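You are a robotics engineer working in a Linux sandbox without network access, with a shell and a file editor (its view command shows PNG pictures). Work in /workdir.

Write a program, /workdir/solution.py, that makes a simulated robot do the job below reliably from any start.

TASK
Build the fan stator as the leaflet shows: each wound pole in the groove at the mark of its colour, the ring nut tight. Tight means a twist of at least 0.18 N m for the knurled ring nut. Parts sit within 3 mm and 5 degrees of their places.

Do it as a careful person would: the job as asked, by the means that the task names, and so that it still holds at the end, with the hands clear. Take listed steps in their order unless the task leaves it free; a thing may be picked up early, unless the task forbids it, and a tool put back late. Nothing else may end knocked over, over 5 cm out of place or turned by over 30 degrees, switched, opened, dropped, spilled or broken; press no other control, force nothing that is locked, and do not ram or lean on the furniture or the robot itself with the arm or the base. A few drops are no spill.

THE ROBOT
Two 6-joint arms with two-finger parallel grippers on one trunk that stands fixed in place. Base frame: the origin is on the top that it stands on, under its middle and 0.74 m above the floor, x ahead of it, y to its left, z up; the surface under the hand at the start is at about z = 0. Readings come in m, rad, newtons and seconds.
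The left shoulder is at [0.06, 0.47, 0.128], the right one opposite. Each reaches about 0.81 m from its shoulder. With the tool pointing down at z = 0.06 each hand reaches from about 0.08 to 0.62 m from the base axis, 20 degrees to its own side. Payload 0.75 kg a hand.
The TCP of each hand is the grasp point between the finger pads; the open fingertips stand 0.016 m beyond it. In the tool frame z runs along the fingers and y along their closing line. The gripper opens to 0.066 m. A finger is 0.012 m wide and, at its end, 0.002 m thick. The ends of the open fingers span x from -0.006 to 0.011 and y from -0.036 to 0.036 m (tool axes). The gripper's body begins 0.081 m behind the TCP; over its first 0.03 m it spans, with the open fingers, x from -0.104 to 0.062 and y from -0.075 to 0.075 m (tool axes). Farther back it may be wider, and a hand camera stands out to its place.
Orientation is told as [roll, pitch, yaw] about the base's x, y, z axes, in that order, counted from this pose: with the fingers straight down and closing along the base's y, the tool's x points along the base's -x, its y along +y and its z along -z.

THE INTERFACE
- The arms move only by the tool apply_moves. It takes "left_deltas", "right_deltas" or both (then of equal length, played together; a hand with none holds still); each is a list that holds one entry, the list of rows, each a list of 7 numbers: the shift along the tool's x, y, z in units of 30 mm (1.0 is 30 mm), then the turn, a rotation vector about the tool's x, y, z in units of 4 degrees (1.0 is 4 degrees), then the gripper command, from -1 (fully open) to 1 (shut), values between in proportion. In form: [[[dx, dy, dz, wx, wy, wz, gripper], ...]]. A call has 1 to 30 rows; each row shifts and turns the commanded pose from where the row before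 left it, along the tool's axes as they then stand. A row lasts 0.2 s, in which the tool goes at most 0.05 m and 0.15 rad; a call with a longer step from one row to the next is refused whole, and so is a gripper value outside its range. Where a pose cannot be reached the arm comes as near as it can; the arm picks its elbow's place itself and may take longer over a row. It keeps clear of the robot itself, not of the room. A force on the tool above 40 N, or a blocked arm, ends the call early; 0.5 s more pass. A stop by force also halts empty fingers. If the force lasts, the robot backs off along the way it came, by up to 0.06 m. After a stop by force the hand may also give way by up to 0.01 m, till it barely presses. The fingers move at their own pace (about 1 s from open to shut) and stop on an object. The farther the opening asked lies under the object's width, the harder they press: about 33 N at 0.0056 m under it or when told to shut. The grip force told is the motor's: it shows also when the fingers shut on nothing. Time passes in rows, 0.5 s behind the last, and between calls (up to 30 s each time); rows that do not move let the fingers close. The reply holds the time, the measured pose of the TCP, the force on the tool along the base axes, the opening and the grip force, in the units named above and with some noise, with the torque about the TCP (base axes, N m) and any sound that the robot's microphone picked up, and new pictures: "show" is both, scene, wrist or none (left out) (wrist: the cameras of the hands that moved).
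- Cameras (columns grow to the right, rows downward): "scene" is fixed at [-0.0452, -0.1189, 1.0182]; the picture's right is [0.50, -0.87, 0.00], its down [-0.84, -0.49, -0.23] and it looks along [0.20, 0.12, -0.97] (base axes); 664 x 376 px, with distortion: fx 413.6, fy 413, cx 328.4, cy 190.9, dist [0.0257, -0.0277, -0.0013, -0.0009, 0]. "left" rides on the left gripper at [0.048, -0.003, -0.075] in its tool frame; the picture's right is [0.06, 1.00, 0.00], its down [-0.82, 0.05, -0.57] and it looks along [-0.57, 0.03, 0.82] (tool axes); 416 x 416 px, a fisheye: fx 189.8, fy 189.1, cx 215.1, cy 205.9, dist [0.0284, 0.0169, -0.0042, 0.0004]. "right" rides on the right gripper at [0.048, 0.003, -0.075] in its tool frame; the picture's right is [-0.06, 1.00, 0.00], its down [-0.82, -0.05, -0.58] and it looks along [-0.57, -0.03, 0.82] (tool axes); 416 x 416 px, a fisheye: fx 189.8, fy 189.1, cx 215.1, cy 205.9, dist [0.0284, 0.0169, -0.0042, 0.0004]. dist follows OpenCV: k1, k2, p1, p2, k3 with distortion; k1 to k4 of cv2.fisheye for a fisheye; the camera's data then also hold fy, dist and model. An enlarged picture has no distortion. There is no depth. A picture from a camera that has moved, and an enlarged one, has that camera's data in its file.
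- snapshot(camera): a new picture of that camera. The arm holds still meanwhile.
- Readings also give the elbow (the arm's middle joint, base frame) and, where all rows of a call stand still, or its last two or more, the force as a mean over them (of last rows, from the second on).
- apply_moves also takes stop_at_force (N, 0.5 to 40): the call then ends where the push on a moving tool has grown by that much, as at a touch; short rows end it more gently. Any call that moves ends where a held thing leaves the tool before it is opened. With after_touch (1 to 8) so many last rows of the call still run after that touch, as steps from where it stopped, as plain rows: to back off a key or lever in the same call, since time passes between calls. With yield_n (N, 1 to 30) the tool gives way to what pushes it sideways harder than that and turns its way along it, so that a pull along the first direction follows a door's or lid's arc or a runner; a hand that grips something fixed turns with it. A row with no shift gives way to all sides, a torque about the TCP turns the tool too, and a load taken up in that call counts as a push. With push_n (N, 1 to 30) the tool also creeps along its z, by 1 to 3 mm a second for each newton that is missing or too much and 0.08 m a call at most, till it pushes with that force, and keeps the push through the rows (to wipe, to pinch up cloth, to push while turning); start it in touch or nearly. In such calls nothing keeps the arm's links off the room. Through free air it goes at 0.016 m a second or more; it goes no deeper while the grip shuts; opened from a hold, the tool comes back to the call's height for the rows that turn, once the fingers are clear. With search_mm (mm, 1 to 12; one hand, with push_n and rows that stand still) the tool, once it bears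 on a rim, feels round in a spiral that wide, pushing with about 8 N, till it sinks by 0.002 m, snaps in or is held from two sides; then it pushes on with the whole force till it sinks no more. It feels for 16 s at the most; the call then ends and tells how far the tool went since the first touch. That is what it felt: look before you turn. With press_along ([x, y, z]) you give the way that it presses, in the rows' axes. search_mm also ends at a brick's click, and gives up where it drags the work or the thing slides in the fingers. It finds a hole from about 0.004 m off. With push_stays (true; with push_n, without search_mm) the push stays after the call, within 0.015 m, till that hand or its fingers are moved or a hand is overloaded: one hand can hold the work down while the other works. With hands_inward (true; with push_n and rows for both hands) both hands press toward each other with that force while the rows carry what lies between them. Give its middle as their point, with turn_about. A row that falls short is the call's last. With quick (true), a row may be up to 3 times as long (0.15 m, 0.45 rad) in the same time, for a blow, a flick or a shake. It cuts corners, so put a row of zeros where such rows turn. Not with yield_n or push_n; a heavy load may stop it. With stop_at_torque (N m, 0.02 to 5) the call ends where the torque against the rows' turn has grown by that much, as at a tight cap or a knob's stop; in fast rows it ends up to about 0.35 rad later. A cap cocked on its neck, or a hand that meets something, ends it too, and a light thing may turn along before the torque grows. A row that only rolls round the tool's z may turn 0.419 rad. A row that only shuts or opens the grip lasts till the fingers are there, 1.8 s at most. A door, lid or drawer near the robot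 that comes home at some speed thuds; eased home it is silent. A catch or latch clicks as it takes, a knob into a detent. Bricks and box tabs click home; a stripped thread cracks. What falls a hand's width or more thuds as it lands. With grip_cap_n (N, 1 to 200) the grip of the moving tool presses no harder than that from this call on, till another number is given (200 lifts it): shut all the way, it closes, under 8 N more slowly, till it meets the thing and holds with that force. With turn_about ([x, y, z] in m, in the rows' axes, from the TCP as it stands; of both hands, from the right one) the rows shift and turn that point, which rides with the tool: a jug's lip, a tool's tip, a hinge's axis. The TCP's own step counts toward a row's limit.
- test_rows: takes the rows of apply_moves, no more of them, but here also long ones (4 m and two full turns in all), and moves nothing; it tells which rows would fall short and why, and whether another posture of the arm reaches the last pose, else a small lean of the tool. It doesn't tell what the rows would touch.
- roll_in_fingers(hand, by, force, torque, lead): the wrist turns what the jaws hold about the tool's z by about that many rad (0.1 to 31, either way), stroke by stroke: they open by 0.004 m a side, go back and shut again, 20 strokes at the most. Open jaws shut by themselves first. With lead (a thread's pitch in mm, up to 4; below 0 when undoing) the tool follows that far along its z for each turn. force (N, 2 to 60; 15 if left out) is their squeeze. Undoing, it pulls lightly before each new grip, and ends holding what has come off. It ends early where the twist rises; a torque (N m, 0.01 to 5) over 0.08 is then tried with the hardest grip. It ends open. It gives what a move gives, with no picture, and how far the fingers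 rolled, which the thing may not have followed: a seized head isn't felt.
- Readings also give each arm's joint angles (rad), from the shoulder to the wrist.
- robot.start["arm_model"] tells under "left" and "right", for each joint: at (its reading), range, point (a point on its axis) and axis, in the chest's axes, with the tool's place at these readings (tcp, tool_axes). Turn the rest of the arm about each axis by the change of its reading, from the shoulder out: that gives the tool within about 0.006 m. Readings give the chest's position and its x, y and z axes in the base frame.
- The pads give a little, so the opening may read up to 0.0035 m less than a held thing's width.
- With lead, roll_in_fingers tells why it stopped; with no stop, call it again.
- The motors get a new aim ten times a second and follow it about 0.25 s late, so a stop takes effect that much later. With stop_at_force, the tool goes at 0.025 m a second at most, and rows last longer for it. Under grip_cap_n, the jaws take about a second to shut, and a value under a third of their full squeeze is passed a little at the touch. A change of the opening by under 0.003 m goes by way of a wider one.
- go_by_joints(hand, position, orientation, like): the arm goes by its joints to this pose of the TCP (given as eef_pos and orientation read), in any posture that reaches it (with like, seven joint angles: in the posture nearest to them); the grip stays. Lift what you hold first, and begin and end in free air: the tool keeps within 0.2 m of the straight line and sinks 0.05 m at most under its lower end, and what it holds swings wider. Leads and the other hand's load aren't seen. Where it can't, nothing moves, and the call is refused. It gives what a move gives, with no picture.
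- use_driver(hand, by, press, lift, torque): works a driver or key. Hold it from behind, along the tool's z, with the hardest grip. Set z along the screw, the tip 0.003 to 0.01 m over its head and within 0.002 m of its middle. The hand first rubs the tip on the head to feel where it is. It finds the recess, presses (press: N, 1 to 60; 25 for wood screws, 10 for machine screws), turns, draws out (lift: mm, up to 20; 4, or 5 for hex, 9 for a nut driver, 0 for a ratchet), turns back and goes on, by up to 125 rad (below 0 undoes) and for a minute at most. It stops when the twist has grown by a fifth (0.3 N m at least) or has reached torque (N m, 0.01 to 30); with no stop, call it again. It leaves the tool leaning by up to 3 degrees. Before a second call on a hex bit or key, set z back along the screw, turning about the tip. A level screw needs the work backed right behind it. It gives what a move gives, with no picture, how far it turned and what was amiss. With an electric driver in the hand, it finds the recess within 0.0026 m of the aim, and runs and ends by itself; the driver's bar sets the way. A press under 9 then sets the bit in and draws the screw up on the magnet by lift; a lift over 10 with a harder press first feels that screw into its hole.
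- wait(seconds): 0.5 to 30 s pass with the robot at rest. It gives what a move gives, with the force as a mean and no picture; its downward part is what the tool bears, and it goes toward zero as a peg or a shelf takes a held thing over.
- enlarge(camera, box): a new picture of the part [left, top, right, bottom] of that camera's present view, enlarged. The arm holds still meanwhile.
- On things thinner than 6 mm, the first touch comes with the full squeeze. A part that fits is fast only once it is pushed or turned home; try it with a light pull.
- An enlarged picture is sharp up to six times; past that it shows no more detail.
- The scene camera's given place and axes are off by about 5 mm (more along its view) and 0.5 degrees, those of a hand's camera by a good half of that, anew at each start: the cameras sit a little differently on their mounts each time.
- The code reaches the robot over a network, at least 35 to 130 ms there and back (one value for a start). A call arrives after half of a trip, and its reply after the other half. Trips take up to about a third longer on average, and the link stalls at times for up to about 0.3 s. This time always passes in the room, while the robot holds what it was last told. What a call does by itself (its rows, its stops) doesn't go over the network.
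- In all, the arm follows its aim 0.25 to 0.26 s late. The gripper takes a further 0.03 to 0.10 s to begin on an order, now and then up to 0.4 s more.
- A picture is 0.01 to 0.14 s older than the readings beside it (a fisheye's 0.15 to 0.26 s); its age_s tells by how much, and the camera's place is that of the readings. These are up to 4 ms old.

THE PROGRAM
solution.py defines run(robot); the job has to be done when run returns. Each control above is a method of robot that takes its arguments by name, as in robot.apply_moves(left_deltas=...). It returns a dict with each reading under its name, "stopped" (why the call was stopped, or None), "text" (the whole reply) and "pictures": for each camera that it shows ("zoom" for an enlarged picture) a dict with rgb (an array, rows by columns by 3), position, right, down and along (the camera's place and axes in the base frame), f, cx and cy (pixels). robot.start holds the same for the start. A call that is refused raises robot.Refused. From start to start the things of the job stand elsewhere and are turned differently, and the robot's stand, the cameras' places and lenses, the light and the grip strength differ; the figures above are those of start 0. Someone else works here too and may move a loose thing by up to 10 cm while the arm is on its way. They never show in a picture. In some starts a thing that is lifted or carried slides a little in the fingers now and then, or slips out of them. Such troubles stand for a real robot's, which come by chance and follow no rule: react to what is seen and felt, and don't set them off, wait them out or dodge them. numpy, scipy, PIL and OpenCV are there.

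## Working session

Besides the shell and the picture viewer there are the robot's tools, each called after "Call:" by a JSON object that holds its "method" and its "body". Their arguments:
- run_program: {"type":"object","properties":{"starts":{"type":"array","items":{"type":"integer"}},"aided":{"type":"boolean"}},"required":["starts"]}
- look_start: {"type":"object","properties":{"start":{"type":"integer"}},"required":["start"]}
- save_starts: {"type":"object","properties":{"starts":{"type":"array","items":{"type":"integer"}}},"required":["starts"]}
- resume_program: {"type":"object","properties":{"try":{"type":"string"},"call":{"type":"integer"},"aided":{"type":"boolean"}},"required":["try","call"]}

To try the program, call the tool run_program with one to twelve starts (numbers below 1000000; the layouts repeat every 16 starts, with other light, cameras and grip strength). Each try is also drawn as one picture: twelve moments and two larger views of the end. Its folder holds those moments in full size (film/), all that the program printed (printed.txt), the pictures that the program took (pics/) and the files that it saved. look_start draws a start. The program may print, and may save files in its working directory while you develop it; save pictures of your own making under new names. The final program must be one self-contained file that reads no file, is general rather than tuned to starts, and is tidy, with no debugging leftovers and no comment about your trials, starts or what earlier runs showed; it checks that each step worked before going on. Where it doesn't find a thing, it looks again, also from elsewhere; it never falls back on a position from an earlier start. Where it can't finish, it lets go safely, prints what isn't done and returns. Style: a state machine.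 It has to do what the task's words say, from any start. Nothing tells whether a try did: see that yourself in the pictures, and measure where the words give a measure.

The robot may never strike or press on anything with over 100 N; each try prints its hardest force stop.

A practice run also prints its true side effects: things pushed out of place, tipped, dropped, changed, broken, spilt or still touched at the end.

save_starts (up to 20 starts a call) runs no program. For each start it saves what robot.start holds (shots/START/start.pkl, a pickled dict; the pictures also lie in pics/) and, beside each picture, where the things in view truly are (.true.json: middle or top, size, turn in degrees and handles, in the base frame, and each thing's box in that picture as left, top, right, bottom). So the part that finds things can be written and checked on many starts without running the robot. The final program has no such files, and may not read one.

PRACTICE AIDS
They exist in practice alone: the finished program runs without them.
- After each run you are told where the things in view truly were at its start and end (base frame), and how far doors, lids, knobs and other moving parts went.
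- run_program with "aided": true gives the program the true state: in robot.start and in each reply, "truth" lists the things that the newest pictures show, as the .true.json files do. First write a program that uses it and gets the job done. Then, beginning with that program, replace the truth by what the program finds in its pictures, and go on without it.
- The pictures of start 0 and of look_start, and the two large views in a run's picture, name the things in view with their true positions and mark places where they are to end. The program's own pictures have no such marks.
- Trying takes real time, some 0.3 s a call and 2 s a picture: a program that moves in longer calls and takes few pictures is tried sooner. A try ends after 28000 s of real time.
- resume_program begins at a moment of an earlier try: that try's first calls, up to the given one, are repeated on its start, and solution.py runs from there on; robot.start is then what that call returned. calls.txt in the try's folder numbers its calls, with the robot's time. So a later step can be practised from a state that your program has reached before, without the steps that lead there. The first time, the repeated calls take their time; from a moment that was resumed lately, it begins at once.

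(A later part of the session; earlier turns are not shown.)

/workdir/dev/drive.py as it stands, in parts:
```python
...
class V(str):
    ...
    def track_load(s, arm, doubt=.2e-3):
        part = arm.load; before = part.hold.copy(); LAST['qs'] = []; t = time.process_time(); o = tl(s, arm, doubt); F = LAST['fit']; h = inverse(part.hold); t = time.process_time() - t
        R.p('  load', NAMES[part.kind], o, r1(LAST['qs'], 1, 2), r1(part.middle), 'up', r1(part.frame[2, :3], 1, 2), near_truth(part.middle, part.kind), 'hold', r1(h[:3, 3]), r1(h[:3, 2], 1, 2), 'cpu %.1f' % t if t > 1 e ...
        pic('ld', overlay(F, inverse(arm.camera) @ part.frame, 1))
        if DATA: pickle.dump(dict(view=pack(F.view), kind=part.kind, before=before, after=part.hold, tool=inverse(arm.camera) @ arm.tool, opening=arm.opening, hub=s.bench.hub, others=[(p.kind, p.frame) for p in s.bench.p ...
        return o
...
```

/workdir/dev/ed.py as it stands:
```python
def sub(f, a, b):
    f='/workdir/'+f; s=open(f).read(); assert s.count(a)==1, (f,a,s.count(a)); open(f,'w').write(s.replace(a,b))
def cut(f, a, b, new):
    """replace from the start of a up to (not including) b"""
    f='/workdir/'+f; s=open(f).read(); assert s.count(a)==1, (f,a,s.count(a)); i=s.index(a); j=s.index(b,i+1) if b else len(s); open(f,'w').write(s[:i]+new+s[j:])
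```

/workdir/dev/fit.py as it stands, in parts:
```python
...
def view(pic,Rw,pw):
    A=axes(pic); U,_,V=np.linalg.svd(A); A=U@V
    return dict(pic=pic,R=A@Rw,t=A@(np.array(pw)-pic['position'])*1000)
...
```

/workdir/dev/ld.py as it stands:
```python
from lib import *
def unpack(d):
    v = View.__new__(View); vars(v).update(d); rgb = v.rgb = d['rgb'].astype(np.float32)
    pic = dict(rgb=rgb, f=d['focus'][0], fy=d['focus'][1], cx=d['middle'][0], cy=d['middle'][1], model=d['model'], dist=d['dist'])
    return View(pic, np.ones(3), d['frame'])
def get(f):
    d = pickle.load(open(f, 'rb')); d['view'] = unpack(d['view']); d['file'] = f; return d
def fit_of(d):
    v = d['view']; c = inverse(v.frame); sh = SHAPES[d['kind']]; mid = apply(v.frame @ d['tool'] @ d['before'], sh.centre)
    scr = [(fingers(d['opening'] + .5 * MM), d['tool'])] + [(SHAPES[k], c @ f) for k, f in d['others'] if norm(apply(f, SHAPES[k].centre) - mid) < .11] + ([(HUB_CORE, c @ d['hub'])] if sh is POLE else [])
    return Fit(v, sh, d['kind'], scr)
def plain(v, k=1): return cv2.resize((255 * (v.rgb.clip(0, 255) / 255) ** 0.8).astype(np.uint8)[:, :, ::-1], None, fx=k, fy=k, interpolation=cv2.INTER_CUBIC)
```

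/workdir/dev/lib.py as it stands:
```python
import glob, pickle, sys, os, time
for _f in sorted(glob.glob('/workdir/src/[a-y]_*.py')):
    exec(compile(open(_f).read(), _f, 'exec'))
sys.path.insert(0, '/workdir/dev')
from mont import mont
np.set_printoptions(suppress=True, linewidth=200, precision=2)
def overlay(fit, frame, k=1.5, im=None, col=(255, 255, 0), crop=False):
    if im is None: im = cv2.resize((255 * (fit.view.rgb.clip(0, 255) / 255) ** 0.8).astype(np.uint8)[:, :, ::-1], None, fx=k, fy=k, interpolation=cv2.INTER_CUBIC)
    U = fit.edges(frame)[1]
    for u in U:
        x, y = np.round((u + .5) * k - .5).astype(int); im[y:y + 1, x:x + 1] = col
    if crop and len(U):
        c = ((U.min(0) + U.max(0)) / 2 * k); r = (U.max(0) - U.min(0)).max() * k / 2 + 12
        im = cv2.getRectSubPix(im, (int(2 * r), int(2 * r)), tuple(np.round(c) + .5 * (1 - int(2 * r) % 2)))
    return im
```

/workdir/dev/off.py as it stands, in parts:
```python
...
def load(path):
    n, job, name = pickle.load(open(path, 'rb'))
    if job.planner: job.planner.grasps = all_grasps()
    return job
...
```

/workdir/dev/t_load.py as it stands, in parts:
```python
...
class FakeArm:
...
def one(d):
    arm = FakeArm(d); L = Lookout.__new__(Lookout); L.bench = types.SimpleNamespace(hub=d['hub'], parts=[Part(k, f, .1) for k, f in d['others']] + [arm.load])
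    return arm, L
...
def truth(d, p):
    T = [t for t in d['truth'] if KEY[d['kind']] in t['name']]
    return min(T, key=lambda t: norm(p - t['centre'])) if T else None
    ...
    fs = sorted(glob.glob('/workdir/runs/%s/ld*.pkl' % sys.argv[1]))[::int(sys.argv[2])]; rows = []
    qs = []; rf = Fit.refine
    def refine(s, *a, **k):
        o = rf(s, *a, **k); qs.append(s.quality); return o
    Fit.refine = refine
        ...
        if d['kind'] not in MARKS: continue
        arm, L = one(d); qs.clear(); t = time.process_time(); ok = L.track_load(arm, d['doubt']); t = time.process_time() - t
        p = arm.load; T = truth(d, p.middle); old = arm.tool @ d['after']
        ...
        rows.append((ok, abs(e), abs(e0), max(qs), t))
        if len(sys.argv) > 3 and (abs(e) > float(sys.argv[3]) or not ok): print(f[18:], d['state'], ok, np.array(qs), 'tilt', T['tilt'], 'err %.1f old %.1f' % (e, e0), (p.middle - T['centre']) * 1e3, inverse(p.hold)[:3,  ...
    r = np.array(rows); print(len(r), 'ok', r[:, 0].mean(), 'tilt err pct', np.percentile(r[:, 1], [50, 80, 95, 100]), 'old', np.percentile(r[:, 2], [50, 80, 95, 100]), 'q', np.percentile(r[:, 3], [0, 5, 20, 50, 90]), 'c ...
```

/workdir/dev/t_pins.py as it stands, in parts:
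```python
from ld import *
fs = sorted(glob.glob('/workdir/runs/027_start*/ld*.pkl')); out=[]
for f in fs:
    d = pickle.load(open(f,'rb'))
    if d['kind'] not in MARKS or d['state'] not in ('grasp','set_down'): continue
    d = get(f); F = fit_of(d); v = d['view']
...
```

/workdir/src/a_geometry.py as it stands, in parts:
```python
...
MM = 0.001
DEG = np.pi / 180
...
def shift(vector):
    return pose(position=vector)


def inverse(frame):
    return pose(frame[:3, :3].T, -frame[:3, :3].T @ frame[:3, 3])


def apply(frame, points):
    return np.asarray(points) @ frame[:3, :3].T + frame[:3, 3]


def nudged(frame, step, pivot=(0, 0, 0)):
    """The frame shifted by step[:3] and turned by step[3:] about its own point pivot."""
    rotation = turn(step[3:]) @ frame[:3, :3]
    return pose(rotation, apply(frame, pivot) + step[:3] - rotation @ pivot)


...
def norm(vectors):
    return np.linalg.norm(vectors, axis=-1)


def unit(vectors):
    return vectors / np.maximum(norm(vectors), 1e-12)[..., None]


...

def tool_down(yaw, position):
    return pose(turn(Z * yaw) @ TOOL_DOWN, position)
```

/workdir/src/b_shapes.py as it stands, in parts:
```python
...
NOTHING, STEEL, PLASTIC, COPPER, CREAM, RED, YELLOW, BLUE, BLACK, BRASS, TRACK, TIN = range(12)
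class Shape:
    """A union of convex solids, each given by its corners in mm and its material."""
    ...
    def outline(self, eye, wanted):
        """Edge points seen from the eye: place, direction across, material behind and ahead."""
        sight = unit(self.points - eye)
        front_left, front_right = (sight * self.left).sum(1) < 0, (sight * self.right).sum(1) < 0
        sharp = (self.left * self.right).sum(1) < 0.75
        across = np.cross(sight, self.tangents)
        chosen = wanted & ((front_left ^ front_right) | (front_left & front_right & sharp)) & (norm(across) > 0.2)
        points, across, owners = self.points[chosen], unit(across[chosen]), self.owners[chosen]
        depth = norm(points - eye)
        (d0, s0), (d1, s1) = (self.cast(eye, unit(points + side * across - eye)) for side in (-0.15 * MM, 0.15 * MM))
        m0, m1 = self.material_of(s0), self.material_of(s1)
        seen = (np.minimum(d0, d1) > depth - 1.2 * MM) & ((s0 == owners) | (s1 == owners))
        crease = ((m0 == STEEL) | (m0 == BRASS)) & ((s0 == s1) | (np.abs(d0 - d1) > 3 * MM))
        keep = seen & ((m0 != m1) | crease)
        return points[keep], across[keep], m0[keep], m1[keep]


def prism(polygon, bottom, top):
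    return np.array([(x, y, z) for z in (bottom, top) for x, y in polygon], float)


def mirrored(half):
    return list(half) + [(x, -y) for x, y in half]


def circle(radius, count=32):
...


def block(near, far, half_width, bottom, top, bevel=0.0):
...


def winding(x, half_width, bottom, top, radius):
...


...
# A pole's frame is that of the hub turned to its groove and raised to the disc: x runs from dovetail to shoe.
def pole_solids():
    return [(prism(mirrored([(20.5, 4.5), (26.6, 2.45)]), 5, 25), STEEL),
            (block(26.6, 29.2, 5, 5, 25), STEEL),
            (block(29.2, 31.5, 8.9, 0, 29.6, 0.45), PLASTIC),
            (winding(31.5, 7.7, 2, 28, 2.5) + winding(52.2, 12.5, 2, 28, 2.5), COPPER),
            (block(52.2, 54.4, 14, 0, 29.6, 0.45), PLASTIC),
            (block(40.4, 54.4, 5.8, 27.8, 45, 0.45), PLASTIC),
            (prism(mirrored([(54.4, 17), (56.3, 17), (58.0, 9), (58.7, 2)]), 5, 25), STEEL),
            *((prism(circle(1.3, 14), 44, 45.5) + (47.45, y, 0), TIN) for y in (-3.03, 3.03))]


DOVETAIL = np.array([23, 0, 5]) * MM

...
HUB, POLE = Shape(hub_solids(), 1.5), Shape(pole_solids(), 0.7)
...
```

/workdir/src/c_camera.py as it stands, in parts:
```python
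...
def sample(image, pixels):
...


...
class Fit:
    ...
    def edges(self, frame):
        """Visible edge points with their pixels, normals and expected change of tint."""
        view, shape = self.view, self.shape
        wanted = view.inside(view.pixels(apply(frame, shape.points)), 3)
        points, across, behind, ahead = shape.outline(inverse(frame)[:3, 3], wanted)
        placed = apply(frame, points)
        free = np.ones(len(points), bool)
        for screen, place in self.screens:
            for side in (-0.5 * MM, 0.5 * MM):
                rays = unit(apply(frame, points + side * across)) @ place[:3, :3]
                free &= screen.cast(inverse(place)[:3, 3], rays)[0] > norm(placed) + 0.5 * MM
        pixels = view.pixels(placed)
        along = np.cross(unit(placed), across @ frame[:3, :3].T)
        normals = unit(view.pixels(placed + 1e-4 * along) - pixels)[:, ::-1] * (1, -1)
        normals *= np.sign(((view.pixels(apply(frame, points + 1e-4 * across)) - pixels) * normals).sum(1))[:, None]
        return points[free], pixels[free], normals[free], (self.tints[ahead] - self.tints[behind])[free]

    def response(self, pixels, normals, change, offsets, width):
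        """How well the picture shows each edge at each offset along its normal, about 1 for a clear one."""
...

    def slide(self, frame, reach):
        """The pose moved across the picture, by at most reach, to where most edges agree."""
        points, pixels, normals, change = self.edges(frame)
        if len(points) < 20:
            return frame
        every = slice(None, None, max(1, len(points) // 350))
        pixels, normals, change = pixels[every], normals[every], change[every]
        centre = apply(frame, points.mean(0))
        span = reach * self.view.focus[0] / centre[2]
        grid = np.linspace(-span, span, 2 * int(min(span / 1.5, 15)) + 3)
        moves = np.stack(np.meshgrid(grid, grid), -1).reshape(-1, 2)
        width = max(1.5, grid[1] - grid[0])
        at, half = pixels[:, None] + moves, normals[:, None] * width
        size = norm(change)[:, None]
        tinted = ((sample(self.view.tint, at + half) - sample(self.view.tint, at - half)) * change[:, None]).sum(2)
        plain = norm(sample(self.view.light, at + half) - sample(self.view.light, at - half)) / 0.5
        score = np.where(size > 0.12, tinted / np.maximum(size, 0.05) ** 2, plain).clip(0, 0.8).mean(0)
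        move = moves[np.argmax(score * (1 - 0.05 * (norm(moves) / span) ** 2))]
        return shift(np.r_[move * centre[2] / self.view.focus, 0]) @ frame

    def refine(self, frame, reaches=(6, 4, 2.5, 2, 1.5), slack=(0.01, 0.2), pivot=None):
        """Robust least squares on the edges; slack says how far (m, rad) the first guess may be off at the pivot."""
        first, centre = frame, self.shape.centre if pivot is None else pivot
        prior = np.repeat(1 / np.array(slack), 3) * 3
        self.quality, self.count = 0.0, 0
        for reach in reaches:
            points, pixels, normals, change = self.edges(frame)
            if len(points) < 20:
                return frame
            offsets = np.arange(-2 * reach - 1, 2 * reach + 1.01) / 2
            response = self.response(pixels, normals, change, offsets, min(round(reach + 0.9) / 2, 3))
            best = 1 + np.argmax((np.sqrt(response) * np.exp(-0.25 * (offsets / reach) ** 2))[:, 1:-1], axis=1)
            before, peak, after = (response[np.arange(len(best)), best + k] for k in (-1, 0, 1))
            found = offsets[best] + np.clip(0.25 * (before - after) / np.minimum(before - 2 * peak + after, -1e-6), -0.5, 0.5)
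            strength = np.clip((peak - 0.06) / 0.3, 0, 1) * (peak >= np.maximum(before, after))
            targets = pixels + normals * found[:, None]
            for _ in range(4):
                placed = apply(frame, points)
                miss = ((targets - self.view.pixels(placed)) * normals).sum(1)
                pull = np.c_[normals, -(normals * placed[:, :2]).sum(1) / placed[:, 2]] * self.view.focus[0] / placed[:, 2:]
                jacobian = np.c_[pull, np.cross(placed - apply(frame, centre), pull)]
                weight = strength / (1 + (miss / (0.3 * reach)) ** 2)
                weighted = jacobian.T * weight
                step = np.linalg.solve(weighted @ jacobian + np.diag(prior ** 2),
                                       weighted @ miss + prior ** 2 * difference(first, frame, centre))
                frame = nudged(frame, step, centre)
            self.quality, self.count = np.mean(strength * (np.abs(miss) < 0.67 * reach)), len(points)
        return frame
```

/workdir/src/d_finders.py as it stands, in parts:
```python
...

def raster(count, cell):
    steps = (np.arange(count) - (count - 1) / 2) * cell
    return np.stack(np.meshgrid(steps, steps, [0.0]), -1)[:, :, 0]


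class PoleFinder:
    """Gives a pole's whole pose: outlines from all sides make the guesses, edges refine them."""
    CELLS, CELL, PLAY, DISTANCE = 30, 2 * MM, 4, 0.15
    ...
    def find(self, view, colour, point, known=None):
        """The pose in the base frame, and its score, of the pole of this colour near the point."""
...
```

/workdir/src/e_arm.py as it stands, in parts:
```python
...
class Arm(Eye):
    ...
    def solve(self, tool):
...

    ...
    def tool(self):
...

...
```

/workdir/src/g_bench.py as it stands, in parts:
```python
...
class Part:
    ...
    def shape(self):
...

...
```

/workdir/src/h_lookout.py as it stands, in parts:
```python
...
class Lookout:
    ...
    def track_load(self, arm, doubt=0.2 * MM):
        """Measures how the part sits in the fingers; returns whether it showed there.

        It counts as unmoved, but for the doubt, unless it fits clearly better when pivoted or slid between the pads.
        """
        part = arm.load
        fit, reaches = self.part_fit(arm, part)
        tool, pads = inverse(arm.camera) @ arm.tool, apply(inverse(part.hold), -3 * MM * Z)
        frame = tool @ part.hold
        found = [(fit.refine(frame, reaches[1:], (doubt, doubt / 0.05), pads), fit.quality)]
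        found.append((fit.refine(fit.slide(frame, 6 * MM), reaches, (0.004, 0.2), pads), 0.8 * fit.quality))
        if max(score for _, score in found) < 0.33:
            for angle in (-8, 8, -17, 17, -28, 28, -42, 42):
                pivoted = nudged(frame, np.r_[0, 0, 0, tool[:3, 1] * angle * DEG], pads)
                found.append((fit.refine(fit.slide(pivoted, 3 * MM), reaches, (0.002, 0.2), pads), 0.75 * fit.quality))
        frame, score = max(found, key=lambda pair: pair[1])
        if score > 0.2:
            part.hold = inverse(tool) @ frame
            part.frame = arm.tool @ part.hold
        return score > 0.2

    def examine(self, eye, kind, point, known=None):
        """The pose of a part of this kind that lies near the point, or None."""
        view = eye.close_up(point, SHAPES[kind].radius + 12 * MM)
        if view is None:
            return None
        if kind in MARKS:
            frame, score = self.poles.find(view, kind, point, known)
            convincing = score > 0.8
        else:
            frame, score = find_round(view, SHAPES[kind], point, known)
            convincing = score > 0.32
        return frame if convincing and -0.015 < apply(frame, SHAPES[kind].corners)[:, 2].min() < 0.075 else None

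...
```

```bash
cd /workdir/dev && python - <<'EOF'
from t_load import *
ims=[]
for f in ('start5/ld0093','start5/ld0214','start8/ld0126'):
    d = get('/workdir/runs/027_%s.pkl' % f); arm, L = one(d); L.track_load(arm, d['doubt'])
    im = overlay(fit_of(d), d['tool'] @ arm.load.hold, 3); ims.append(im[250:1200, 380:880]); print(truth(d, arm.load.middle), inverse(arm.load.hold)[:3,2])
cv2.imwrite('/tmp/m.png', np.hstack(ims))
EOF
grep -n "" /workdir/runs/027_start5/log.txt | sed -n 52,82p | cut -c1-210
```

```text
{'name': 'red wound pole', 'centre': [0.289, 0.124, 0.071], 'size': [0.038, 0.034, 0.045], 'yaw': 59.0, 'tilt': 7, 'foot_top_z': [0.046, 0.096]} [-0.17 -0.01 -0.98]
{'name': 'yellow wound pole', 'centre': [0.306, 0.076, 0.072], 'size': [0.038, 0.034, 0.045], 'yaw': -20.0, 'tilt': 5, 'foot_top_z': [0.048, 0.097]} [-0.11  0.   -0.99]
{'name': 'red wound pole', 'centre': [0.239, 0.073, 0.07], 'size': [0.038, 0.034, 0.045], 'yaw': 61.0, 'tilt': 6, 'foot_top_z': [0.045, 0.095]} [-0.17  0.01 -0.98]
52:[75 t125]   examine left blue pole OK 1.01 [237 328 30] ('up', [-0.01 -0.01 1.00], 'low', [7.7]) true-err [0 1 -1] tilt 0 cpu 0.5
53:[77 t125]   examine left yellow pole OK 1.09 [251 423 32] ('up', [-0.02 0.00 1.00], 'low', [8.8]) true-err [-1 2 1] tilt 0 cpu 0.4
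54:[77 t125] STATE grasp real 118
55:[79 t128]   track red pole True 0.46 [295.7 340.8 30.1] up [0.02 0.00 1.00] true-err [-0 2 -1] tilt 0
56:[80 t130]   close_in err [-1.0 0.6 0.1] [-0.1 0.0 -0.1]
57:[81 t132]   play left {'grip_cap_n': 200} [] tool [296.5 332.3 39.0] op 0.0112 T -0.02
58:[83 t134]   load red pole True [0.46 0.48] [296.2 340.9 91.9] up [0.01 0.00 1.00] true-err [0 3 -0] tilt 0 hold [48.5 -0.1 31.0] [0.01 -0.01 -1.00] 
59:[83 t134] STATE carry real 125
60:[85 t139]   track hub True 0.69 [271.0 91.3 0.1]
61:[86 t139]   load red pole True [0.15 0.39 0.32 0.22 0.43 0.11 0.23 0.12 0.29 0.11] [292.1 126.8 98.7] up [0.18 -0.01 0.98] true-err [0 2 2] tilt 4 hold [49.5 -0.3 31.9] [-0.17 -0.01 -0.98] 
62:[86 t139] STATE align real 132
63:[88 t142]   track hub True 0.66 [270.7 91.4 0.3]
64:[89 t142]   load red pole True [0.49 0.42] [291.6 125.2 73.2] up [0.01 -0.00 1.00] true-err [1 2 2] tilt 7 hold [49.5 -0.3 31.9] [-0.17 -0.01 -0.98] 
65:[89 t142]   MISFIT 1.6 32.3 0.5 [0.2 -1.6] [-0.1 -0.3 0.4]
66:[92 t147]   track hub True 0.63 [270.9 91.6 -0.3]
67:[93 t147]   load red pole True [0.49 0.51] [290.2 126.4 72.8] up [0.00 0.00 1.00] true-err [1 2 2] tilt 7 hold [49.5 -0.3 31.9] [-0.17 -0.01 -0.98] 
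68:[93 t147]   MISFIT 0.5 32.5 0.3 [0.6 0.4] [0.1 0.1 -0.2]
69:[93 t147] STATE lower real 142
70:[95 t153]   play left {'push_n': 3.5} [] tool [296.1 134.5 69.9] op 0.0112 T -0.11
71:[97 t154]   track hub True 0.62 [271.0 91.5 0.1]
72:[98 t154]   load red pole True [0.32 0.45] [290.8 126.1 60.2] up [-0.03 0.01 1.00] true-err [1 2 1] tilt 8 hold [49.4 -0.3 32.5] [-0.15 -0.02 -0.99] 
73:[98 t154]   MISFIT 0.4 19.9 1.9 [0.0 0.1] [0.7 1.8 -0.3]
74:[99 t165]   play left {'push_n': 4, 'search_mm': 3} ['the left tool went since the first touch: [0.0011, 0.004, -0.0107]', 'stopped in row 3 (left hand): it sank and bears again, or is held from two sides; t
75:[101 t166]   track hub True 0.64 [271.1 91.9 -0.0]
76:[102 t166]   load red pole True [0.31 0.39 0.39 0.39 0.29 0.40 0.19 0.42 0.30 0.13] [292.4 128.6 50.3] up [-0.18 -0.00 0.98] true-err [0 3 1] tilt 11 hold [49.1 -0.2 33.3] [-0.02 -0.01 -1.00] 
77:[102 t166]   MISFIT 0.3 12.9 10.7 [0.1 0.2] [-0.0 10.6 -1.8]
78:[103 t168] STATE align real 165
79:[105 t170]   track hub True 0.62 [270.8 91.5 -0.2]
80:[106 t170]   load red pole True [0.28 0.39 0.43 0.34 0.39 0.38 0.23 0.10 0.28 0.13] [290.3 127.4 70.3] up [0.09 -0.01 1.00] true-err [0 2 0] tilt 1 hold [49.4 -0.1 33.2] [-0.11 0.01 -0.99] 
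81:[106 t170]   MISFIT 3.1 28.2 5.0 [3.4 0.6] [-0.8 -5.0 -0.2]
82:[108 t174]   track hub True 0.63 [270.9 91.4 -0.1]
```

View /tmp/m.png

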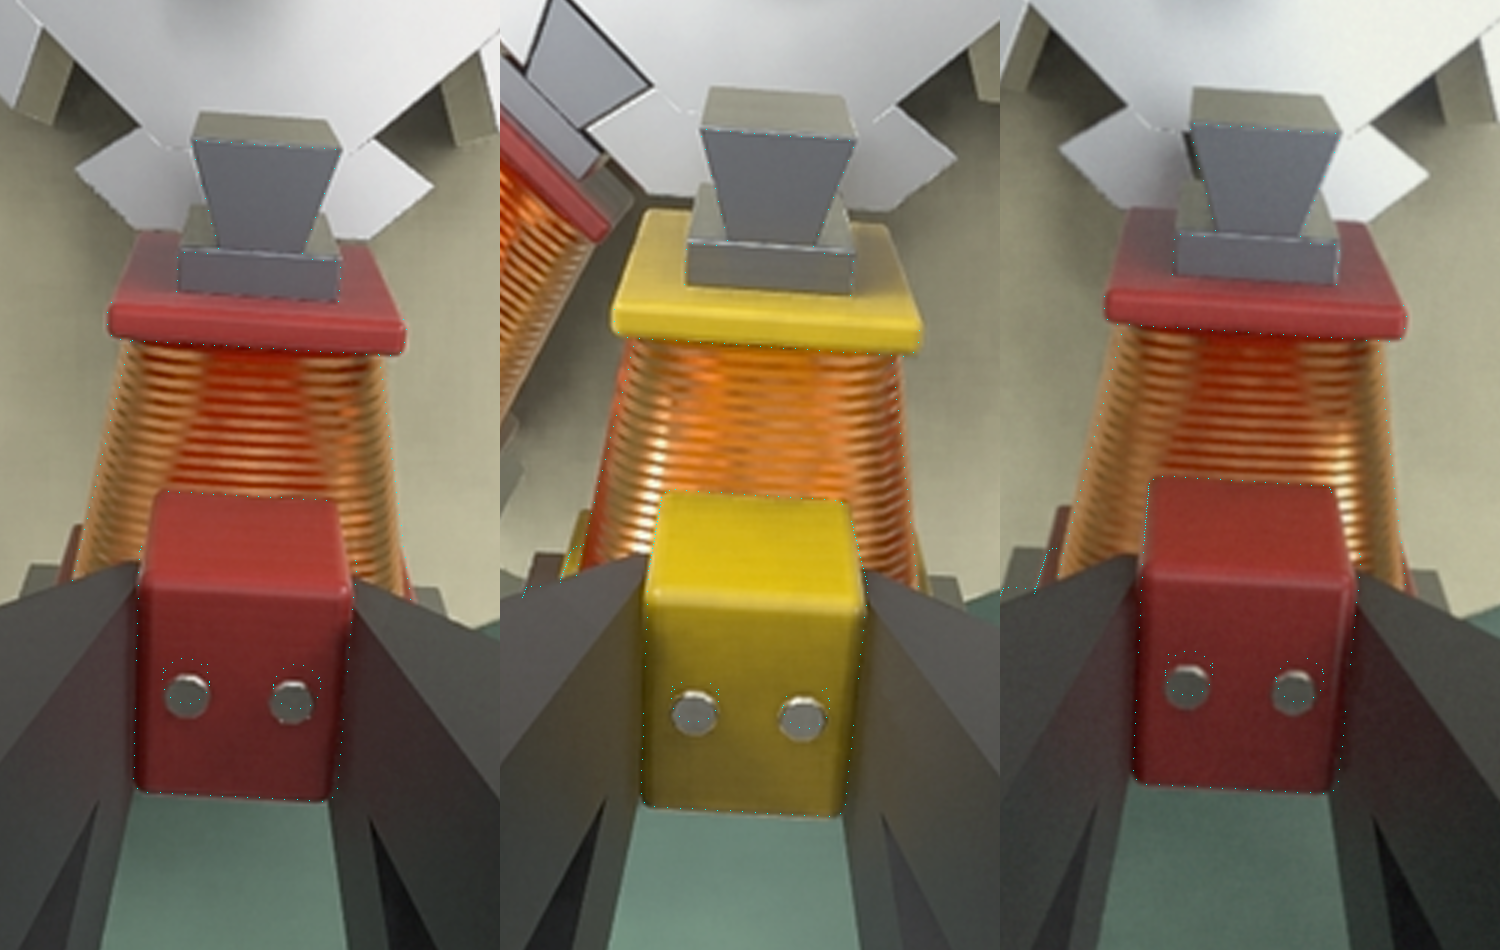

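```bash
cd /workdir/dev && cat fitpole.py | head -60
```

```text
from fit import *
def box(x0,x1,w,z0,z1): return prism([(x0,-w),(x1,-w),(x1,w),(x0,w)],z0,z1)
def pole(p):
    dv=prism([(p['d0'],-p['dw0']),(p['d1'],-p['dw1']),(p['d1'],p['dw1']),(p['d0'],p['dw0'])],p['c0'],p['c1'])
    nk=box(p['d1'],p['f0'],p['nw'],p['c0'],p['c1'])
    f1=box(p['f0'],p['f1'],p['fw'],0,p['fh']); f2=box(p['g0'],p['g1'],p['gw'],0,p['fh'])
    bl=box(p['b0'],p['b1'],p['bw'],p['k1'],p['bh'])
    sh=prism([(p['g1'],-p['sw']),(p['s0'],-p['sw']),(p['s1'],-p['sm']),(p['s2'],-p['sn']),(p['s2'],p['sn']),(p['s1'],p['sm']),(p['s0'],p['sw']),(p['g1'],p['sw'])],p['c0'],p['c1'])
    def sec(x,w):
        r=p['kr']; z0,z1=30-p['k1'],p['k1']
        return [(x,-w,z0+r),(x,-w+r,z0),(x,w-r,z0),(x,w,z0+r),(x,w,z1-r),(x,w-r,z1),(x,-w+r,z1),(x,-w,z1-r)]
    co=np.array(sec(p['f1'],p['kw0'])+sec(p['g0'],p['kw1']))
    E=pedges(dv)+pedges(nk)+pedges(f1)+pedges(f2)+pedges(bl)+pedges(sh,sides=False)+[(sh[i],sh[i+8]) for i in (0,1,6,7)]+pedges(co,sides=False)
    for s in (1,-1):
        c=[np.array([p['ux']+p['ur']*np.cos(a),s*p['uy']+p['ur']*np.sin(a),p['bh']+0.5]) for a in np.arange(8)*np.pi/4]; E+=[(c[i],c[i-1]) for i in range(8)]
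    return E,[dv,nk,f1,f2,bl,sh,co]
par=dict(d0=20.5,dw0=4.4,d1=26.3,dw1=2.6,c0=5,c1=25,nw=5,f0=28.5,f1=30.5,fw=9,fh=30,g0=51.5,g1=53.5,gw=14.5,b0=41,b1=53.5,bw=6,bh=45,k1=28,sw=17,s0=55.5,s1=57.3,sm=9,s2=58.3,sn=2,kr=2,kw0=7.5,kw1=12.5,ux=47.2,uy=3,ur=1.2)
def plastic(pic,c):
    hsv=cv2.cvtColor(cv2.GaussianBlur(pic['rgb'],(0,0),1),cv2.COLOR_RGB2HSV); H=hsv[...,0].astype(int); S=hsv[...,1]
    m=((H<35)|(H>170))&(S>90); n,l,st,ce=cv2.connectedComponentsWithStats(m.astype(np.uint8)); k=1+np.argmin(np.linalg.norm(ce[1:]-208,axis=1)+1e3*(st[1:,4]<2000)); return l==k
def sil(v,S):
    m=np.zeros(v['pic']['rgb'].shape[:2],np.uint8)
    for V in S: cv2.fillConvexPoly(m,cv2.convexHull(np.round(proj(v['pic'],v['R'],v['t'],V)*16).astype(np.int32)),1,shift=4)
    return m>0
if __name__=='__main__':
    from scipy.optimize import minimize
    s,Z=zooms('005_start3'); views=[]; S=[pole(par)[1][i] for i in (2,3,4,6)]; C=np.array([39.5,0,22.5])
    for i in range(6,18):
        pic=Z[i][0]
        if i>=9: Rs=[Rz(-118)]; c=[.233,-.216,.0305]
        else: Rs=[Rz(a)@rm([sg*np.pi/2,0,0])@Rz(-sg*18) for sg in (1,-1) for a in range(0,360,15)]; c=[.157,.277,.012]
        m=plastic(pic,0); best=[]
        for R in Rs:
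            v=view(pic,R,c-R@C/1000)
            for _ in range(2):
                k=sil(v,S); d=np.argwhere(m).mean(0)-np.argwhere(k).mean(0); v['t'][:2]+=d[::-1]*(v['R']@C+v['t'])[2]/pic['f']
            best.append(((sil(v,S)^m).sum(),len(best),v))
        v=min(best)[2]
        def mv(d): R=v['R']@rm(d[:3]/20); return dict(pic=pic,R=R,t=v['t']+v['R']@C-R@C+d[3:]+d[5]*np.r_[(v['t']+v['R']@C)[:2]/(v['t']+v['R']@C)[2],0])
        r=minimize(lambda d:(sil(mv(d),S)^m).sum()+20*d[:3]@d[:3],np.zeros(6),method='Nelder-Mead',options=dict(initial_simplex=np.vstack([np.zeros(6),np.diag([1,1,1,1,1,5.])]),maxfev=500))
        views.append(mv(r.x))
    bundle(pole,par,[],views,[6,4],step=.7)
    free=[k for k in par if k not in('bh','kr','sn','sm','d0')]
    par=bundle(pole,par,free,views,[6,5,4,3,3,2,2],step=.7,thr=3)
    print({k:round(float(x),2) for k,x in par.items()})
    pickle.dump((par,views),open('/tmp/pole.pkl','wb'))
    mont([draw(views[i],2,'auto') for i in (0,1,2,3,4,5,8,9,11)],3)
```

```bash
cd /workdir/dev && cat > ba.py <<'EOF'
from t_load import *
from scipy.spatial import cKDTree
P0 = dict(d0=20.5, dw0=4.5, d1=26.6, dw1=2.45, c0=5, c1=25, nw=5, f0=29.2, f1=31.5, fw=8.9, fb=0, fh=29.6, kw0=7.7, kw1=12.5, k0=2, k1=28, g0=52.2, g1=54.4, gw=14, b0=40.4, b1=54.4, bw=5.8, bb=27.8, bh=45, sw=17, s0=56.3, s1=58.0, s2=58.7, ux=47.45, uy=3.03, ur=1.3, uh=45.5, bev=.45, bev2=.45, kr=2.5)
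def solids(p):
    p = types.SimpleNamespace(**p)
    return [(prism(mirrored([(p.d0, p.dw0), (p.d1, p.dw1)]), p.c0, p.c1), STEEL), (block(p.d1, p.f0, p.nw, p.c0, p.c1), STEEL), (block(p.f0, p.f1, p.fw, p.fb, p.fh, p.bev), PLASTIC),
      (np.array(winding(p.f1, p.kw0, p.k0, p.k1, p.kr) + winding(p.g0, p.kw1, p.k0, p.k1, p.kr)), COPPER), (block(p.g0, p.g1, p.gw, p.fb, p.fh, p.bev), PLASTIC), (block(p.b0, p.b1, p.bw, p.bb, p.bh, p.bev2), PLASTIC),
      (prism(mirrored([(p.g1, p.sw), (p.s0, p.sw), (p.s1, 9), (p.s2, 2)]), p.c0, p.c1), STEEL), *((prism(circle(p.ur, 14), 44, p.uh) + (p.ux, y, 0), TIN) for y in (-p.uy, p.uy))]
def corners(p): return np.vstack([c for c, _ in solids(p)]) * MM
def build(p):
    S = Shape(solids(p), .7); C = S.corners; own = np.concatenate([[i] * len(s) for i, s in enumerate(S.solids)]); W = np.zeros((len(S.points), len(C)))
    for n, (x, t, o) in enumerate(zip(S.points, S.tangents, S.owners)):
        idx = np.nonzero(own == o)[0]; d = C[idx] - x; on = norm(np.cross(d, t)) < 2e-8; s = d @ t
        a = idx[np.where(on & (s < 0), s, -9).argmax()]; b = idx[np.where(on & (s > 0), s, 9).argmin()]; u = norm(x - C[a]) / norm(C[b] - C[a]); W[n, a] = 1 - u; W[n, b] = u
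    assert np.abs(W @ C - S.points).max() < 1e-6
    J = np.stack([W @ (corners({**p, k: p[k] + .01}) - C) / .01 for k in p], -1)
    return S, J
def measure(F, frame, reach):
    points, pixels, normals, change = F.edges(frame); offsets = np.arange(-2 * reach - 1, 2 * reach + 1.01) / 2
    r = F.response(pixels, normals, change, offsets, 1.5); best = 1 + np.argmax((np.sqrt(r) * np.exp(-.25 * (offsets / reach) ** 2))[:, 1:-1], 1)
    b, k, a = (r[np.arange(len(best)), best + i] for i in (-1, 0, 1)); found = offsets[best] + np.clip(.25 * (b - a) / np.minimum(b - 2 * k + a, -1e-6), -.5, .5)
    return points, normals, found, np.clip((k - .06) / .3, 0, 1) * (k >= np.maximum(a, b))
if __name__ == '__main__':
    V = []
    for f in sorted(glob.glob('/workdir/runs/027_start*/ld*.pkl')):
        d = pickle.load(open(f, 'rb'))
        if d['kind'] not in MARKS or d['state'] not in ('grasp', 'align', 'set_down'): continue
        fr = d['view']['frame'] @ d['tool'] @ d['after']; T = truth(d, apply(fr, POLE.centre))
        if T is None or T['tilt'] != 0 or fr[2, 2] < np.cos(1.2 * DEG) or norm(apply(fr, POLE.centre) - T['centre']) > .012: continue
        V.append(f)
    V = V[::2]; views = []
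    for f in V: d = get(f); views.append([fit_of(d), d['tool'] @ d['after'], True])
    n1 = len(views)
    for f in sorted(glob.glob('/workdir/runs/027_start*/ex*.pkl'))[::3]:
        v, kind, point, tr = pickle.load(open(f, 'rb'))
        if kind not in MARKS or norm(point - v['frame'][:3, 3]) > .19 or len(views) > n1 + 45: continue
        v = unpack(v); globals().setdefault('PF', None); PF = PF or PoleFinder(); fr, sc = PF.find(v, kind, point)
        if sc > 1.0: views.append([Fit(v, POLE, kind), inverse(v.frame) @ fr, fr[2, 2] > .998])
    print(n1, len(views)); p = dict(P0); K = list(p)
    for reach in (4, 3, 3, 2.5, 2.5, 2, 2, 2):
        S, J = build(p); tree = cKDTree(S.points); H = np.eye(len(K)) / .1 ** 2; g = H @ np.array([P0[k] - p[k] for k in K]); back = []; st = []
        for v in views:
            F, fr, upright = v; F.shape = S; pts, nm, miss, w = measure(F, fr, reach); pl = apply(fr, pts); w = w / (1 + (miss / (.35 * reach)) ** 2); st.append(np.mean(w))
            pull = np.c_[nm, -(nm * pl[:, :2]).sum(1) / pl[:, 2]] * F.view.focus[0] / pl[:, 2:]; A = np.c_[pull, np.cross(pl - apply(fr, POLE.centre), pull)]
            B = np.einsum('ni,nik->nk', pull @ fr[:3, :3], J[tree.query(pts)[1]]); w = w / 2
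            if upright:
                R = F.view.frame[:3, :3]; up = R @ fr[:3, 2]; A = np.vstack([A, np.r_[0, 0, 0, R[0]], np.r_[0, 0, 0, R[1]]]); miss = np.r_[miss, up[1], -up[0]]; w = np.r_[w, [1 / (.15 * DEG) ** 2] * 2]; B = np.vstack([B, np.zeros((2, len(K)))])
            Ai = np.linalg.inv((A.T * w) @ A); AB = (A.T * w) @ B; Am = (A.T * w) @ miss
            H += (B.T * w) @ B - AB.T @ Ai @ AB; g += (B.T * w) @ miss - AB.T @ Ai @ Am; back.append((Ai, AB, Am))
        dp = np.linalg.solve(H, g); p = {k: p[k] + x for k, x in zip(K, dp)}
        for v, (Ai, AB, Am) in zip(views, back): v[1] = nudged(v[1], Ai @ (Am - AB @ dp), POLE.centre)
        print(reach, np.mean(st), np.abs(dp).max())
    print({k: round(float(x), 2) for k, x in p.items()}); print({k: round(float(p[k] - P0[k]), 2) for k in p if abs(p[k] - P0[k]) > .1})
EOF
OMP_NUM_THREADS=2 python ba.py
```

```text
50 72
4 0.5550595366265836 0.16992947014386314
3 0.5056112075357247 0.15844385830065572
3 0.512671909731215 0.09600007444062071
2.5 0.4667329016551145 0.06426655159030618
2.5 0.4695520754198982 0.01847119982459078
2 0.40606617961585323 0.029398344187804907
2 0.41059809990164514 0.04119699226916617
2 0.40913531566198874 0.03424399034376138
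{'d0': 20.51, 'dw0': 4.51, 'd1': 26.59, 'dw1': 2.48, 'c0': 4.83, 'c1': 24.9, 'nw': 5.03, 'f0': 29.14, 'f1': 31.54, 'fw': 8.89, 'fb': 0.04, 'fh': 29.69, 'kw0': 7.99, 'kw1': 12.4, 'k0': 1.99, 'k1': 27.95, 'g0': 52.17, 'g1': 54.46, 'gw': 13.92, 'b0': 40.67, 'b1': 54.29, 'bw': 5.9, 'bb': 28.03, 'bh': 44.97, 'sw': 16.94, 's0': 56.22, 's1': 58.0, 's2': 58.69, 'ux': 47.37, 'uy': 3.02, 'ur': 1.34, 'uh': 45.49, 'bev': 0.53, 'bev2': 0.68, 'kr': 2.53}
{'c0': -0.17, 'c1': -0.1, 'kw0': 0.29, 'kw1': -0.1, 'b0': 0.27, 'b1': -0.11, 'bb': 0.23, 'bev2': 0.23}
```

```bash
cd /workdir/dev && python - <<'EOF'
from ed import *
cut('src/b_shapes.py', 'def pole_solids():', 'DOVETAIL =', '''def pole_solids():
    return [(prism(mirrored([(20.5, 4.5), (26.6, 2.5)]), 4.85, 24.9), STEEL),
            (block(26.6, 29.15, 5, 4.85, 24.9), STEEL),
            (block(29.15, 31.55, 8.9, 0, 29.7, 0.5), PLASTIC),
            (winding(31.55, 8, 2, 28, 2.5) + winding(52.2, 12.4, 2, 28, 2.5), COPPER),
            (block(52.2, 54.45, 13.9, 0, 29.7, 0.5), PLASTIC),
            (block(40.7, 54.3, 5.9, 28, 45, 0.7), PLASTIC),
            (prism(mirrored([(54.45, 17), (56.2, 17), (58.0, 9), (58.7, 2)]), 4.85, 24.9), STEEL),
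            *((prism(circle(1.35, 14), 44, 45.5) + (47.4, y, 0), TIN) for y in (-3, 3))]


''')
EOF
cat > t_valley.py <<'EOF'
from t_load import *
def score(F, frame, w=1.5):
    points, pixels, normals, change = F.edges(frame)
    r = F.response(pixels, normals, change, np.array([0.]), w)[:, 0]
    return np.clip(r, 0, .8).mean(), np.clip(r, 0, .8).sum()
for f in sys.argv[1:]:
    d = get('/workdir/runs/027_%s.pkl' % f); F = fit_of(d); tool = d['tool']; fr = tool @ d['after']; pads = apply(inverse(d['after']), -3 * MM * Z)
    print(f, truth(d, apply(d['view'].frame @ fr, POLE.centre))['tilt'])
    for a in range(-10, 11, 2):
        g = nudged(fr, np.r_[0, 0, 0, tool[:3, 1] * a * DEG], POLE.centre); best = []
        for dz in (-1.5, 0, 1.5):
            h = F.refine(F.slide(shift(Z * dz * MM) @ g, 2 * MM), (6, 4.4, 3, 2.2, 1.9), (.004, .002)); best.append((F.quality, dz, h))
        q, _, h = max(best); w = d['view'].frame @ h
        print('  ', a, 'tilt %.1f' % np.degrees(np.arccos(w[2, 2])), 'q %.3f' % q, 'score %.3f %.0f' % score(F, h), inverse(inverse(tool) @ h)[:3, 3] * 1e3)
EOF
python t_valley.py start5/ld0093 start5/ld0214 start12/ld0148 start12/ld0221
```

```text
start5/ld0093 7
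   -10 tilt 10.2 q 0.238 score 0.193 49 [50.27 -0.31 29.6 ]
   -8 tilt 8.2 q 0.228 score 0.199 46 [50.24 -0.33 29.43]
   -6 tilt 6.2 q 0.286 score 0.224 50 [50.14 -0.3  29.73]
   -4 tilt 4.2 q 0.289 score 0.232 53 [50.16 -0.22 32.75]
   -2 tilt 2.2 q 0.322 score 0.256 61 [49.8  -0.26 32.54]
   0 tilt 0.2 q 0.340 score 0.313 72 [49.46 -0.29 31.43]
   2 tilt 1.8 q 0.378 score 0.354 89 [49.21 -0.25 32.89]
   4 tilt 3.8 q 0.390 score 0.376 118 [48.91 -0.24 34.14]
   6 tilt 5.8 q 0.491 score 0.406 140 [48.73 -0.17 35.01]
   8 tilt 7.8 q 0.494 score 0.379 140 [48.27 -0.17 36.29]
   10 tilt 9.8 q 0.406 score 0.327 124 [47.86 -0.21 37.04]
start5/ld0214 5
   -10 tilt 10.2 q 0.296 score 0.273 60 [49.84 -0.12 29.55]
   -8 tilt 8.2 q 0.293 score 0.243 55 [49.86 -0.09 32.2 ]
   -6 tilt 6.2 q 0.308 score 0.306 72 [49.4  -0.12 31.27]
   -4 tilt 4.2 q 0.383 score 0.358 82 [49.09 -0.11 29.29]
   -2 tilt 2.2 q 0.428 score 0.365 91 [48.93 -0.12 30.95]
   0 tilt 0.2 q 0.510 score 0.392 109 [48.73 -0.11 31.97]
   2 tilt 1.8 q 0.438 score 0.401 123 [48.48 -0.14 33.04]
   4 tilt 3.8 q 0.451 score 0.383 131 [48.55 -0.16 33.42]
   6 tilt 5.8 q 0.442 score 0.361 134 [48.27 -0.14 34.29]
   8 tilt 7.8 q 0.351 score 0.270 121 [47.95 -0.07 35.11]
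   10 tilt 9.8 q 0.293 score 0.249 119 [47.04 -0.1  36.63]
start12/ld0148 6
   -10 tilt 10.4 q 0.207 score 0.177 40 [48.74 -0.58 30.32]
   -8 tilt 8.4 q 0.212 score 0.193 42 [48.68 -0.54 30.96]
   -6 tilt 6.4 q 0.218 score 0.190 42 [48.64 -0.5  31.6 ]
   -4 tilt 4.4 q 0.262 score 0.195 43 [48.78 -0.44 32.35]
   -2 tilt 2.4 q 0.237 score 0.210 50 [48.54 -0.35 33.49]
   0 tilt 0.4 q 0.243 score 0.276 73 [48.45 -0.39 31.65]
   2 tilt 1.7 q 0.277 score 0.284 83 [48.43 -0.41 32.46]
   4 tilt 3.6 q 0.313 score 0.273 91 [48.13 -0.31 33.64]
   6 tilt 5.6 q 0.302 score 0.264 93 [47.69 -0.24 34.85]
   8 tilt 7.6 q 0.240 score 0.206 93 [47.22 -0.21 35.9 ]
   10 tilt 9.6 q 0.191 score 0.184 90 [47.27 -0.24 35.2 ]
start12/ld0221 0
   -10 tilt 14.5 q 0.211 score 0.141 25 [44.23 -0.31 28.73]
   -8 tilt 12.5 q 0.250 score 0.158 32 [44.15 -0.27 29.16]
   -6 tilt 10.5 q 0.210 score 0.139 27 [43.49 -0.17 31.97]
   -4 tilt 8.5 q 0.209 score 0.135 29 [41.41 -0.13 33.34]
   -2 tilt 6.5 q 0.220 score 0.161 34 [43.55 -0.21 31.2 ]
   0 tilt 4.5 q 0.248 score 0.195 43 [44.03 -0.22 29.54]
   2 tilt 2.5 q 0.286 score 0.193 47 [43.75 -0.23 30.32]
   4 tilt 0.6 q 0.313 score 0.194 51 [43.29 -0.19 31.33]
   6 tilt 1.5 q 0.331 score 0.196 55 [43.1  -0.19 31.74]
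   8 tilt 3.5 q 0.276 score 0.186 53 [42.69 -0.15 32.41]
   10 tilt 5.5 q 0.278 score 0.192 57 [42.34 -0.14 32.91]
```

```bash
cd /workdir/dev && python - <<'EOF'
from ed import *
sub('src/b_shapes.py', '''"""Edge points seen from the eye: place, direction across, material behind and ahead."""''', '''"""Edge points seen from the eye: place, direction across, foreshortening, material behind and ahead."""''')
sub('src/b_shapes.py', 'points, across, owners = self.points[chosen], unit(across[chosen]), self.owners[chosen]', 'points, across, lengths, owners = self.points[chosen], unit(across[chosen]), norm(across[chosen]), self.owners[chosen]')
sub('src/b_shapes.py', 'return points[keep], across[keep], m0[keep], m1[keep]', 'return points[keep], across[keep], lengths[keep], m0[keep], m1[keep]')
sub('src/c_camera.py', 'with their pixels, normals and expected change of tint.', 'with their pixels, normals, expected change of tint and weights.')
sub('src/c_camera.py', 'points, across, behind, ahead = shape', 'points, across, lengths, behind, ahead = shape')
sub('src/c_camera.py', '(self.tints[ahead] - self.tints[behind])[free]', '(self.tints[ahead] - self.tints[behind])[free], lengths[free]')
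cut('src/c_camera.py', '    def slide(self', '    def refine', '''    def scan(self, frame, moves, width):
        """For each shift of the pose, how much of its edges the picture shows, blurred to this width in pixels."""
        edges = self.edges(frame)
        if len(edges[0]) < 20:
            return np.zeros(len(moves))
        every = max(1, len(edges[0]) // 350)
        points, _, normals, change, lengths = (column[::every] for column in edges)
        at, half = self.view.pixels(apply(frame, points)[:, None] + moves), normals[:, None] * width
        size = norm(change)[:, None]
        tinted = ((sample(self.view.tint, at + half) - sample(self.view.tint, at - half)) * change[:, None]).sum(2)
        plain = norm(sample(self.view.light, at + half) - sample(self.view.light, at - half)) / 0.5
        return every * lengths @ (np.where(size > 0.12, tinted / np.maximum(size, 0.05) ** 2, plain).clip(0, 0.8) - 0.1)

    def slide(self, frame, reach):
        """The pose moved across the picture, by at most reach, to where most edges agree."""
        span = reach * self.view.focus[0] / apply(frame, self.shape.centre)[2]
        count = int(min(span / 1.5, 15)) + 1
        moves = raster(2 * count + 1, reach / count).reshape(-1, 3)
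        score = self.scan(frame, moves, max(1.5, span / count))
        return shift(moves[np.argmax(score - 0.05 * (score.max() + 1) * (norm(moves) / reach) ** 2)]) @ frame

''')
sub('src/c_camera.py', '''        self.quality, self.count = 0.0, 0
        for reach in reaches:
            points, pixels, normals, change = self.edges(frame)''', '''        self.quality = self.evidence = 0.0
        for reach in reaches:
            points, pixels, normals, change, lengths = self.edges(frame)''')
sub('src/c_camera.py', 'weight = strength / (1', 'weight = lengths * strength / (1')
sub('src/c_camera.py', '''            self.quality, self.count = np.mean(strength * (np.abs(miss) < 0.67 * reach)), len(points)
''', '''            self.quality = np.average(strength * (np.abs(miss) < 0.67 * reach), weights=lengths)
            self.evidence = (self.quality - 0.1) * lengths.sum()
''')
sub('src/d_finders.py', '''def raster(count, cell):
    steps = (np.arange(count) - (count - 1) / 2) * cell
    return np.stack(np.meshgrid(steps, steps, [0.0]), -1)[:, :, 0]


''', '')
sub('src/a_geometry.py', 'def tool_down(', '''def raster(count, cell):
    """A square of points round the origin, in the plane of x and y."""
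    steps = (np.arange(count) - (count - 1) / 2) * cell
    return np.stack(np.meshgrid(steps, steps, [0.0]), -1)[:, :, 0]


def tool_down(''')
cut('src/h_lookout.py', '        frame = tool @ part.hold\n', '    def examine', '''        kept = fit.refine(tool @ part.hold, reaches[1:], (doubt, doubt / 0.05), pads)
        found = [(1.1 * fit.evidence, fit.quality, kept)]
        slides = np.array([(x, 0, z) for x in np.arange(-6, 6.1, 0.5) for z in np.arange(-3, 9, 1.5)]) * MM @ tool[:3, :3].T
        for angles in (np.arange(-9, 10, 3), np.r_[-48:-11:4, 12:49:4]):
            pivoted = [nudged(kept, np.r_[0, 0, 0, tool[:3, 1] * angle * DEG], pads) for angle in angles]
            scores = np.array([fit.scan(frame, slides, reaches[4]) for frame in pivoted])
            ranking = np.argsort(-scores.max(1))[:2]
            for index in ranking:
                frame = fit.refine(shift(slides[scores[index].argmax()]) @ pivoted[index], reaches[2:], (0.003, 0.1), pads)
                found.append((fit.evidence, fit.quality, frame))
            if max(quality for _, quality, _ in found) > 0.27 and abs(angles[ranking[0]]) < 9:
                break
        _, quality, frame = max(found, key=lambda entry: entry[0])
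        if quality > 0.18:
            part.hold = inverse(tool) @ frame
            part.frame = arm.tool @ part.hold
        return quality > 0.18

''')
sub('dev/t_load.py', 'qs.append(s.quality); return o', 'qs.append(s.quality); ev.append(round(s.evidence)); return o')
sub('dev/t_load.py', 'qs = []; rf', 'qs = []; ev = []; rf')
sub('dev/t_load.py', 'qs.clear();', 'qs.clear(); ev.clear();')
sub('dev/t_load.py', "np.array(qs), 'tilt'", "np.array(qs), ev, 'tilt'")
EOF
export OMP_NUM_THREADS=1 OPENBLAS_NUM_THREADS=1; (python t_load.py 027_start12 1 1.5 > /tmp/a & python t_load.py '027_start[1568]' 2 1.5 > /tmp/b; wait); cut -c1-200 /tmp/a /tmp/b
```

```text
start12/ld0088.pkl align True [0.38 0.37 0.35] [69, 84, 77] tilt 0 err 2.9 old 0.4 [1.49 1.19 0.39] [46.26 -0.08 34.57]
start12/ld0217.pkl lower True [0.26 0.33 0.31] [29, 49, 54] tilt 0 err 8.5 old 4.5 [ 2.34  2.68 -1.9 ] [43.19 -0.14 32.14]
start12/ld0248.pkl lower True [0.33 0.3  0.29] [44, 42, 50] tilt 0 err 8.3 old 0.8 [ 2.62  2.92 -1.76] [43.28 -0.12 32.08]
start12/ld0320.pkl lower True [0.31 0.27 0.29] [45, 39, 51] tilt 0 err 9.0 old 0.4 [ 2.42  2.24 -2.08] [46.44 -0.35 32.89]
89 ok 1.0 tilt err pct [0.37 0.68 1.21 9.  ] old [0.42 0.73 4.52 5.96] q [0.3  0.35 0.41 0.45 0.53] cpu 0.22404793994382022
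start5/ld0223.pkl lower True [0.21 0.54 0.4 ] [26, 139, 85] tilt 10 err -2.1 old -7.5 [1.42 3.3  0.08] [48.93 -0.22 33.11]
start5/ld0277.pkl lower True [0.28 0.48 0.44] [33, 57, 57] tilt 1 err 1.8 old 1.1 [ 0.52  0.39 -2.12] [45.93 -0.17 34.27]
start6/ld0333.pkl grasp False [0.09 0.12 0.11 0.13 0.13] [-3, 4, 3, 7, 6] tilt 0 err 0.4 old 0.4 [ 4.16  2.79 61.93] [46.86 -0.   32.76]
111 ok 0.990990990990991 tilt err pct [0.39 0.66 0.97 2.09] old [0.5  0.89 5.09 7.45] q [0.13 0.44 0.48 0.54 0.62] cpu 0.24739465407207212
```

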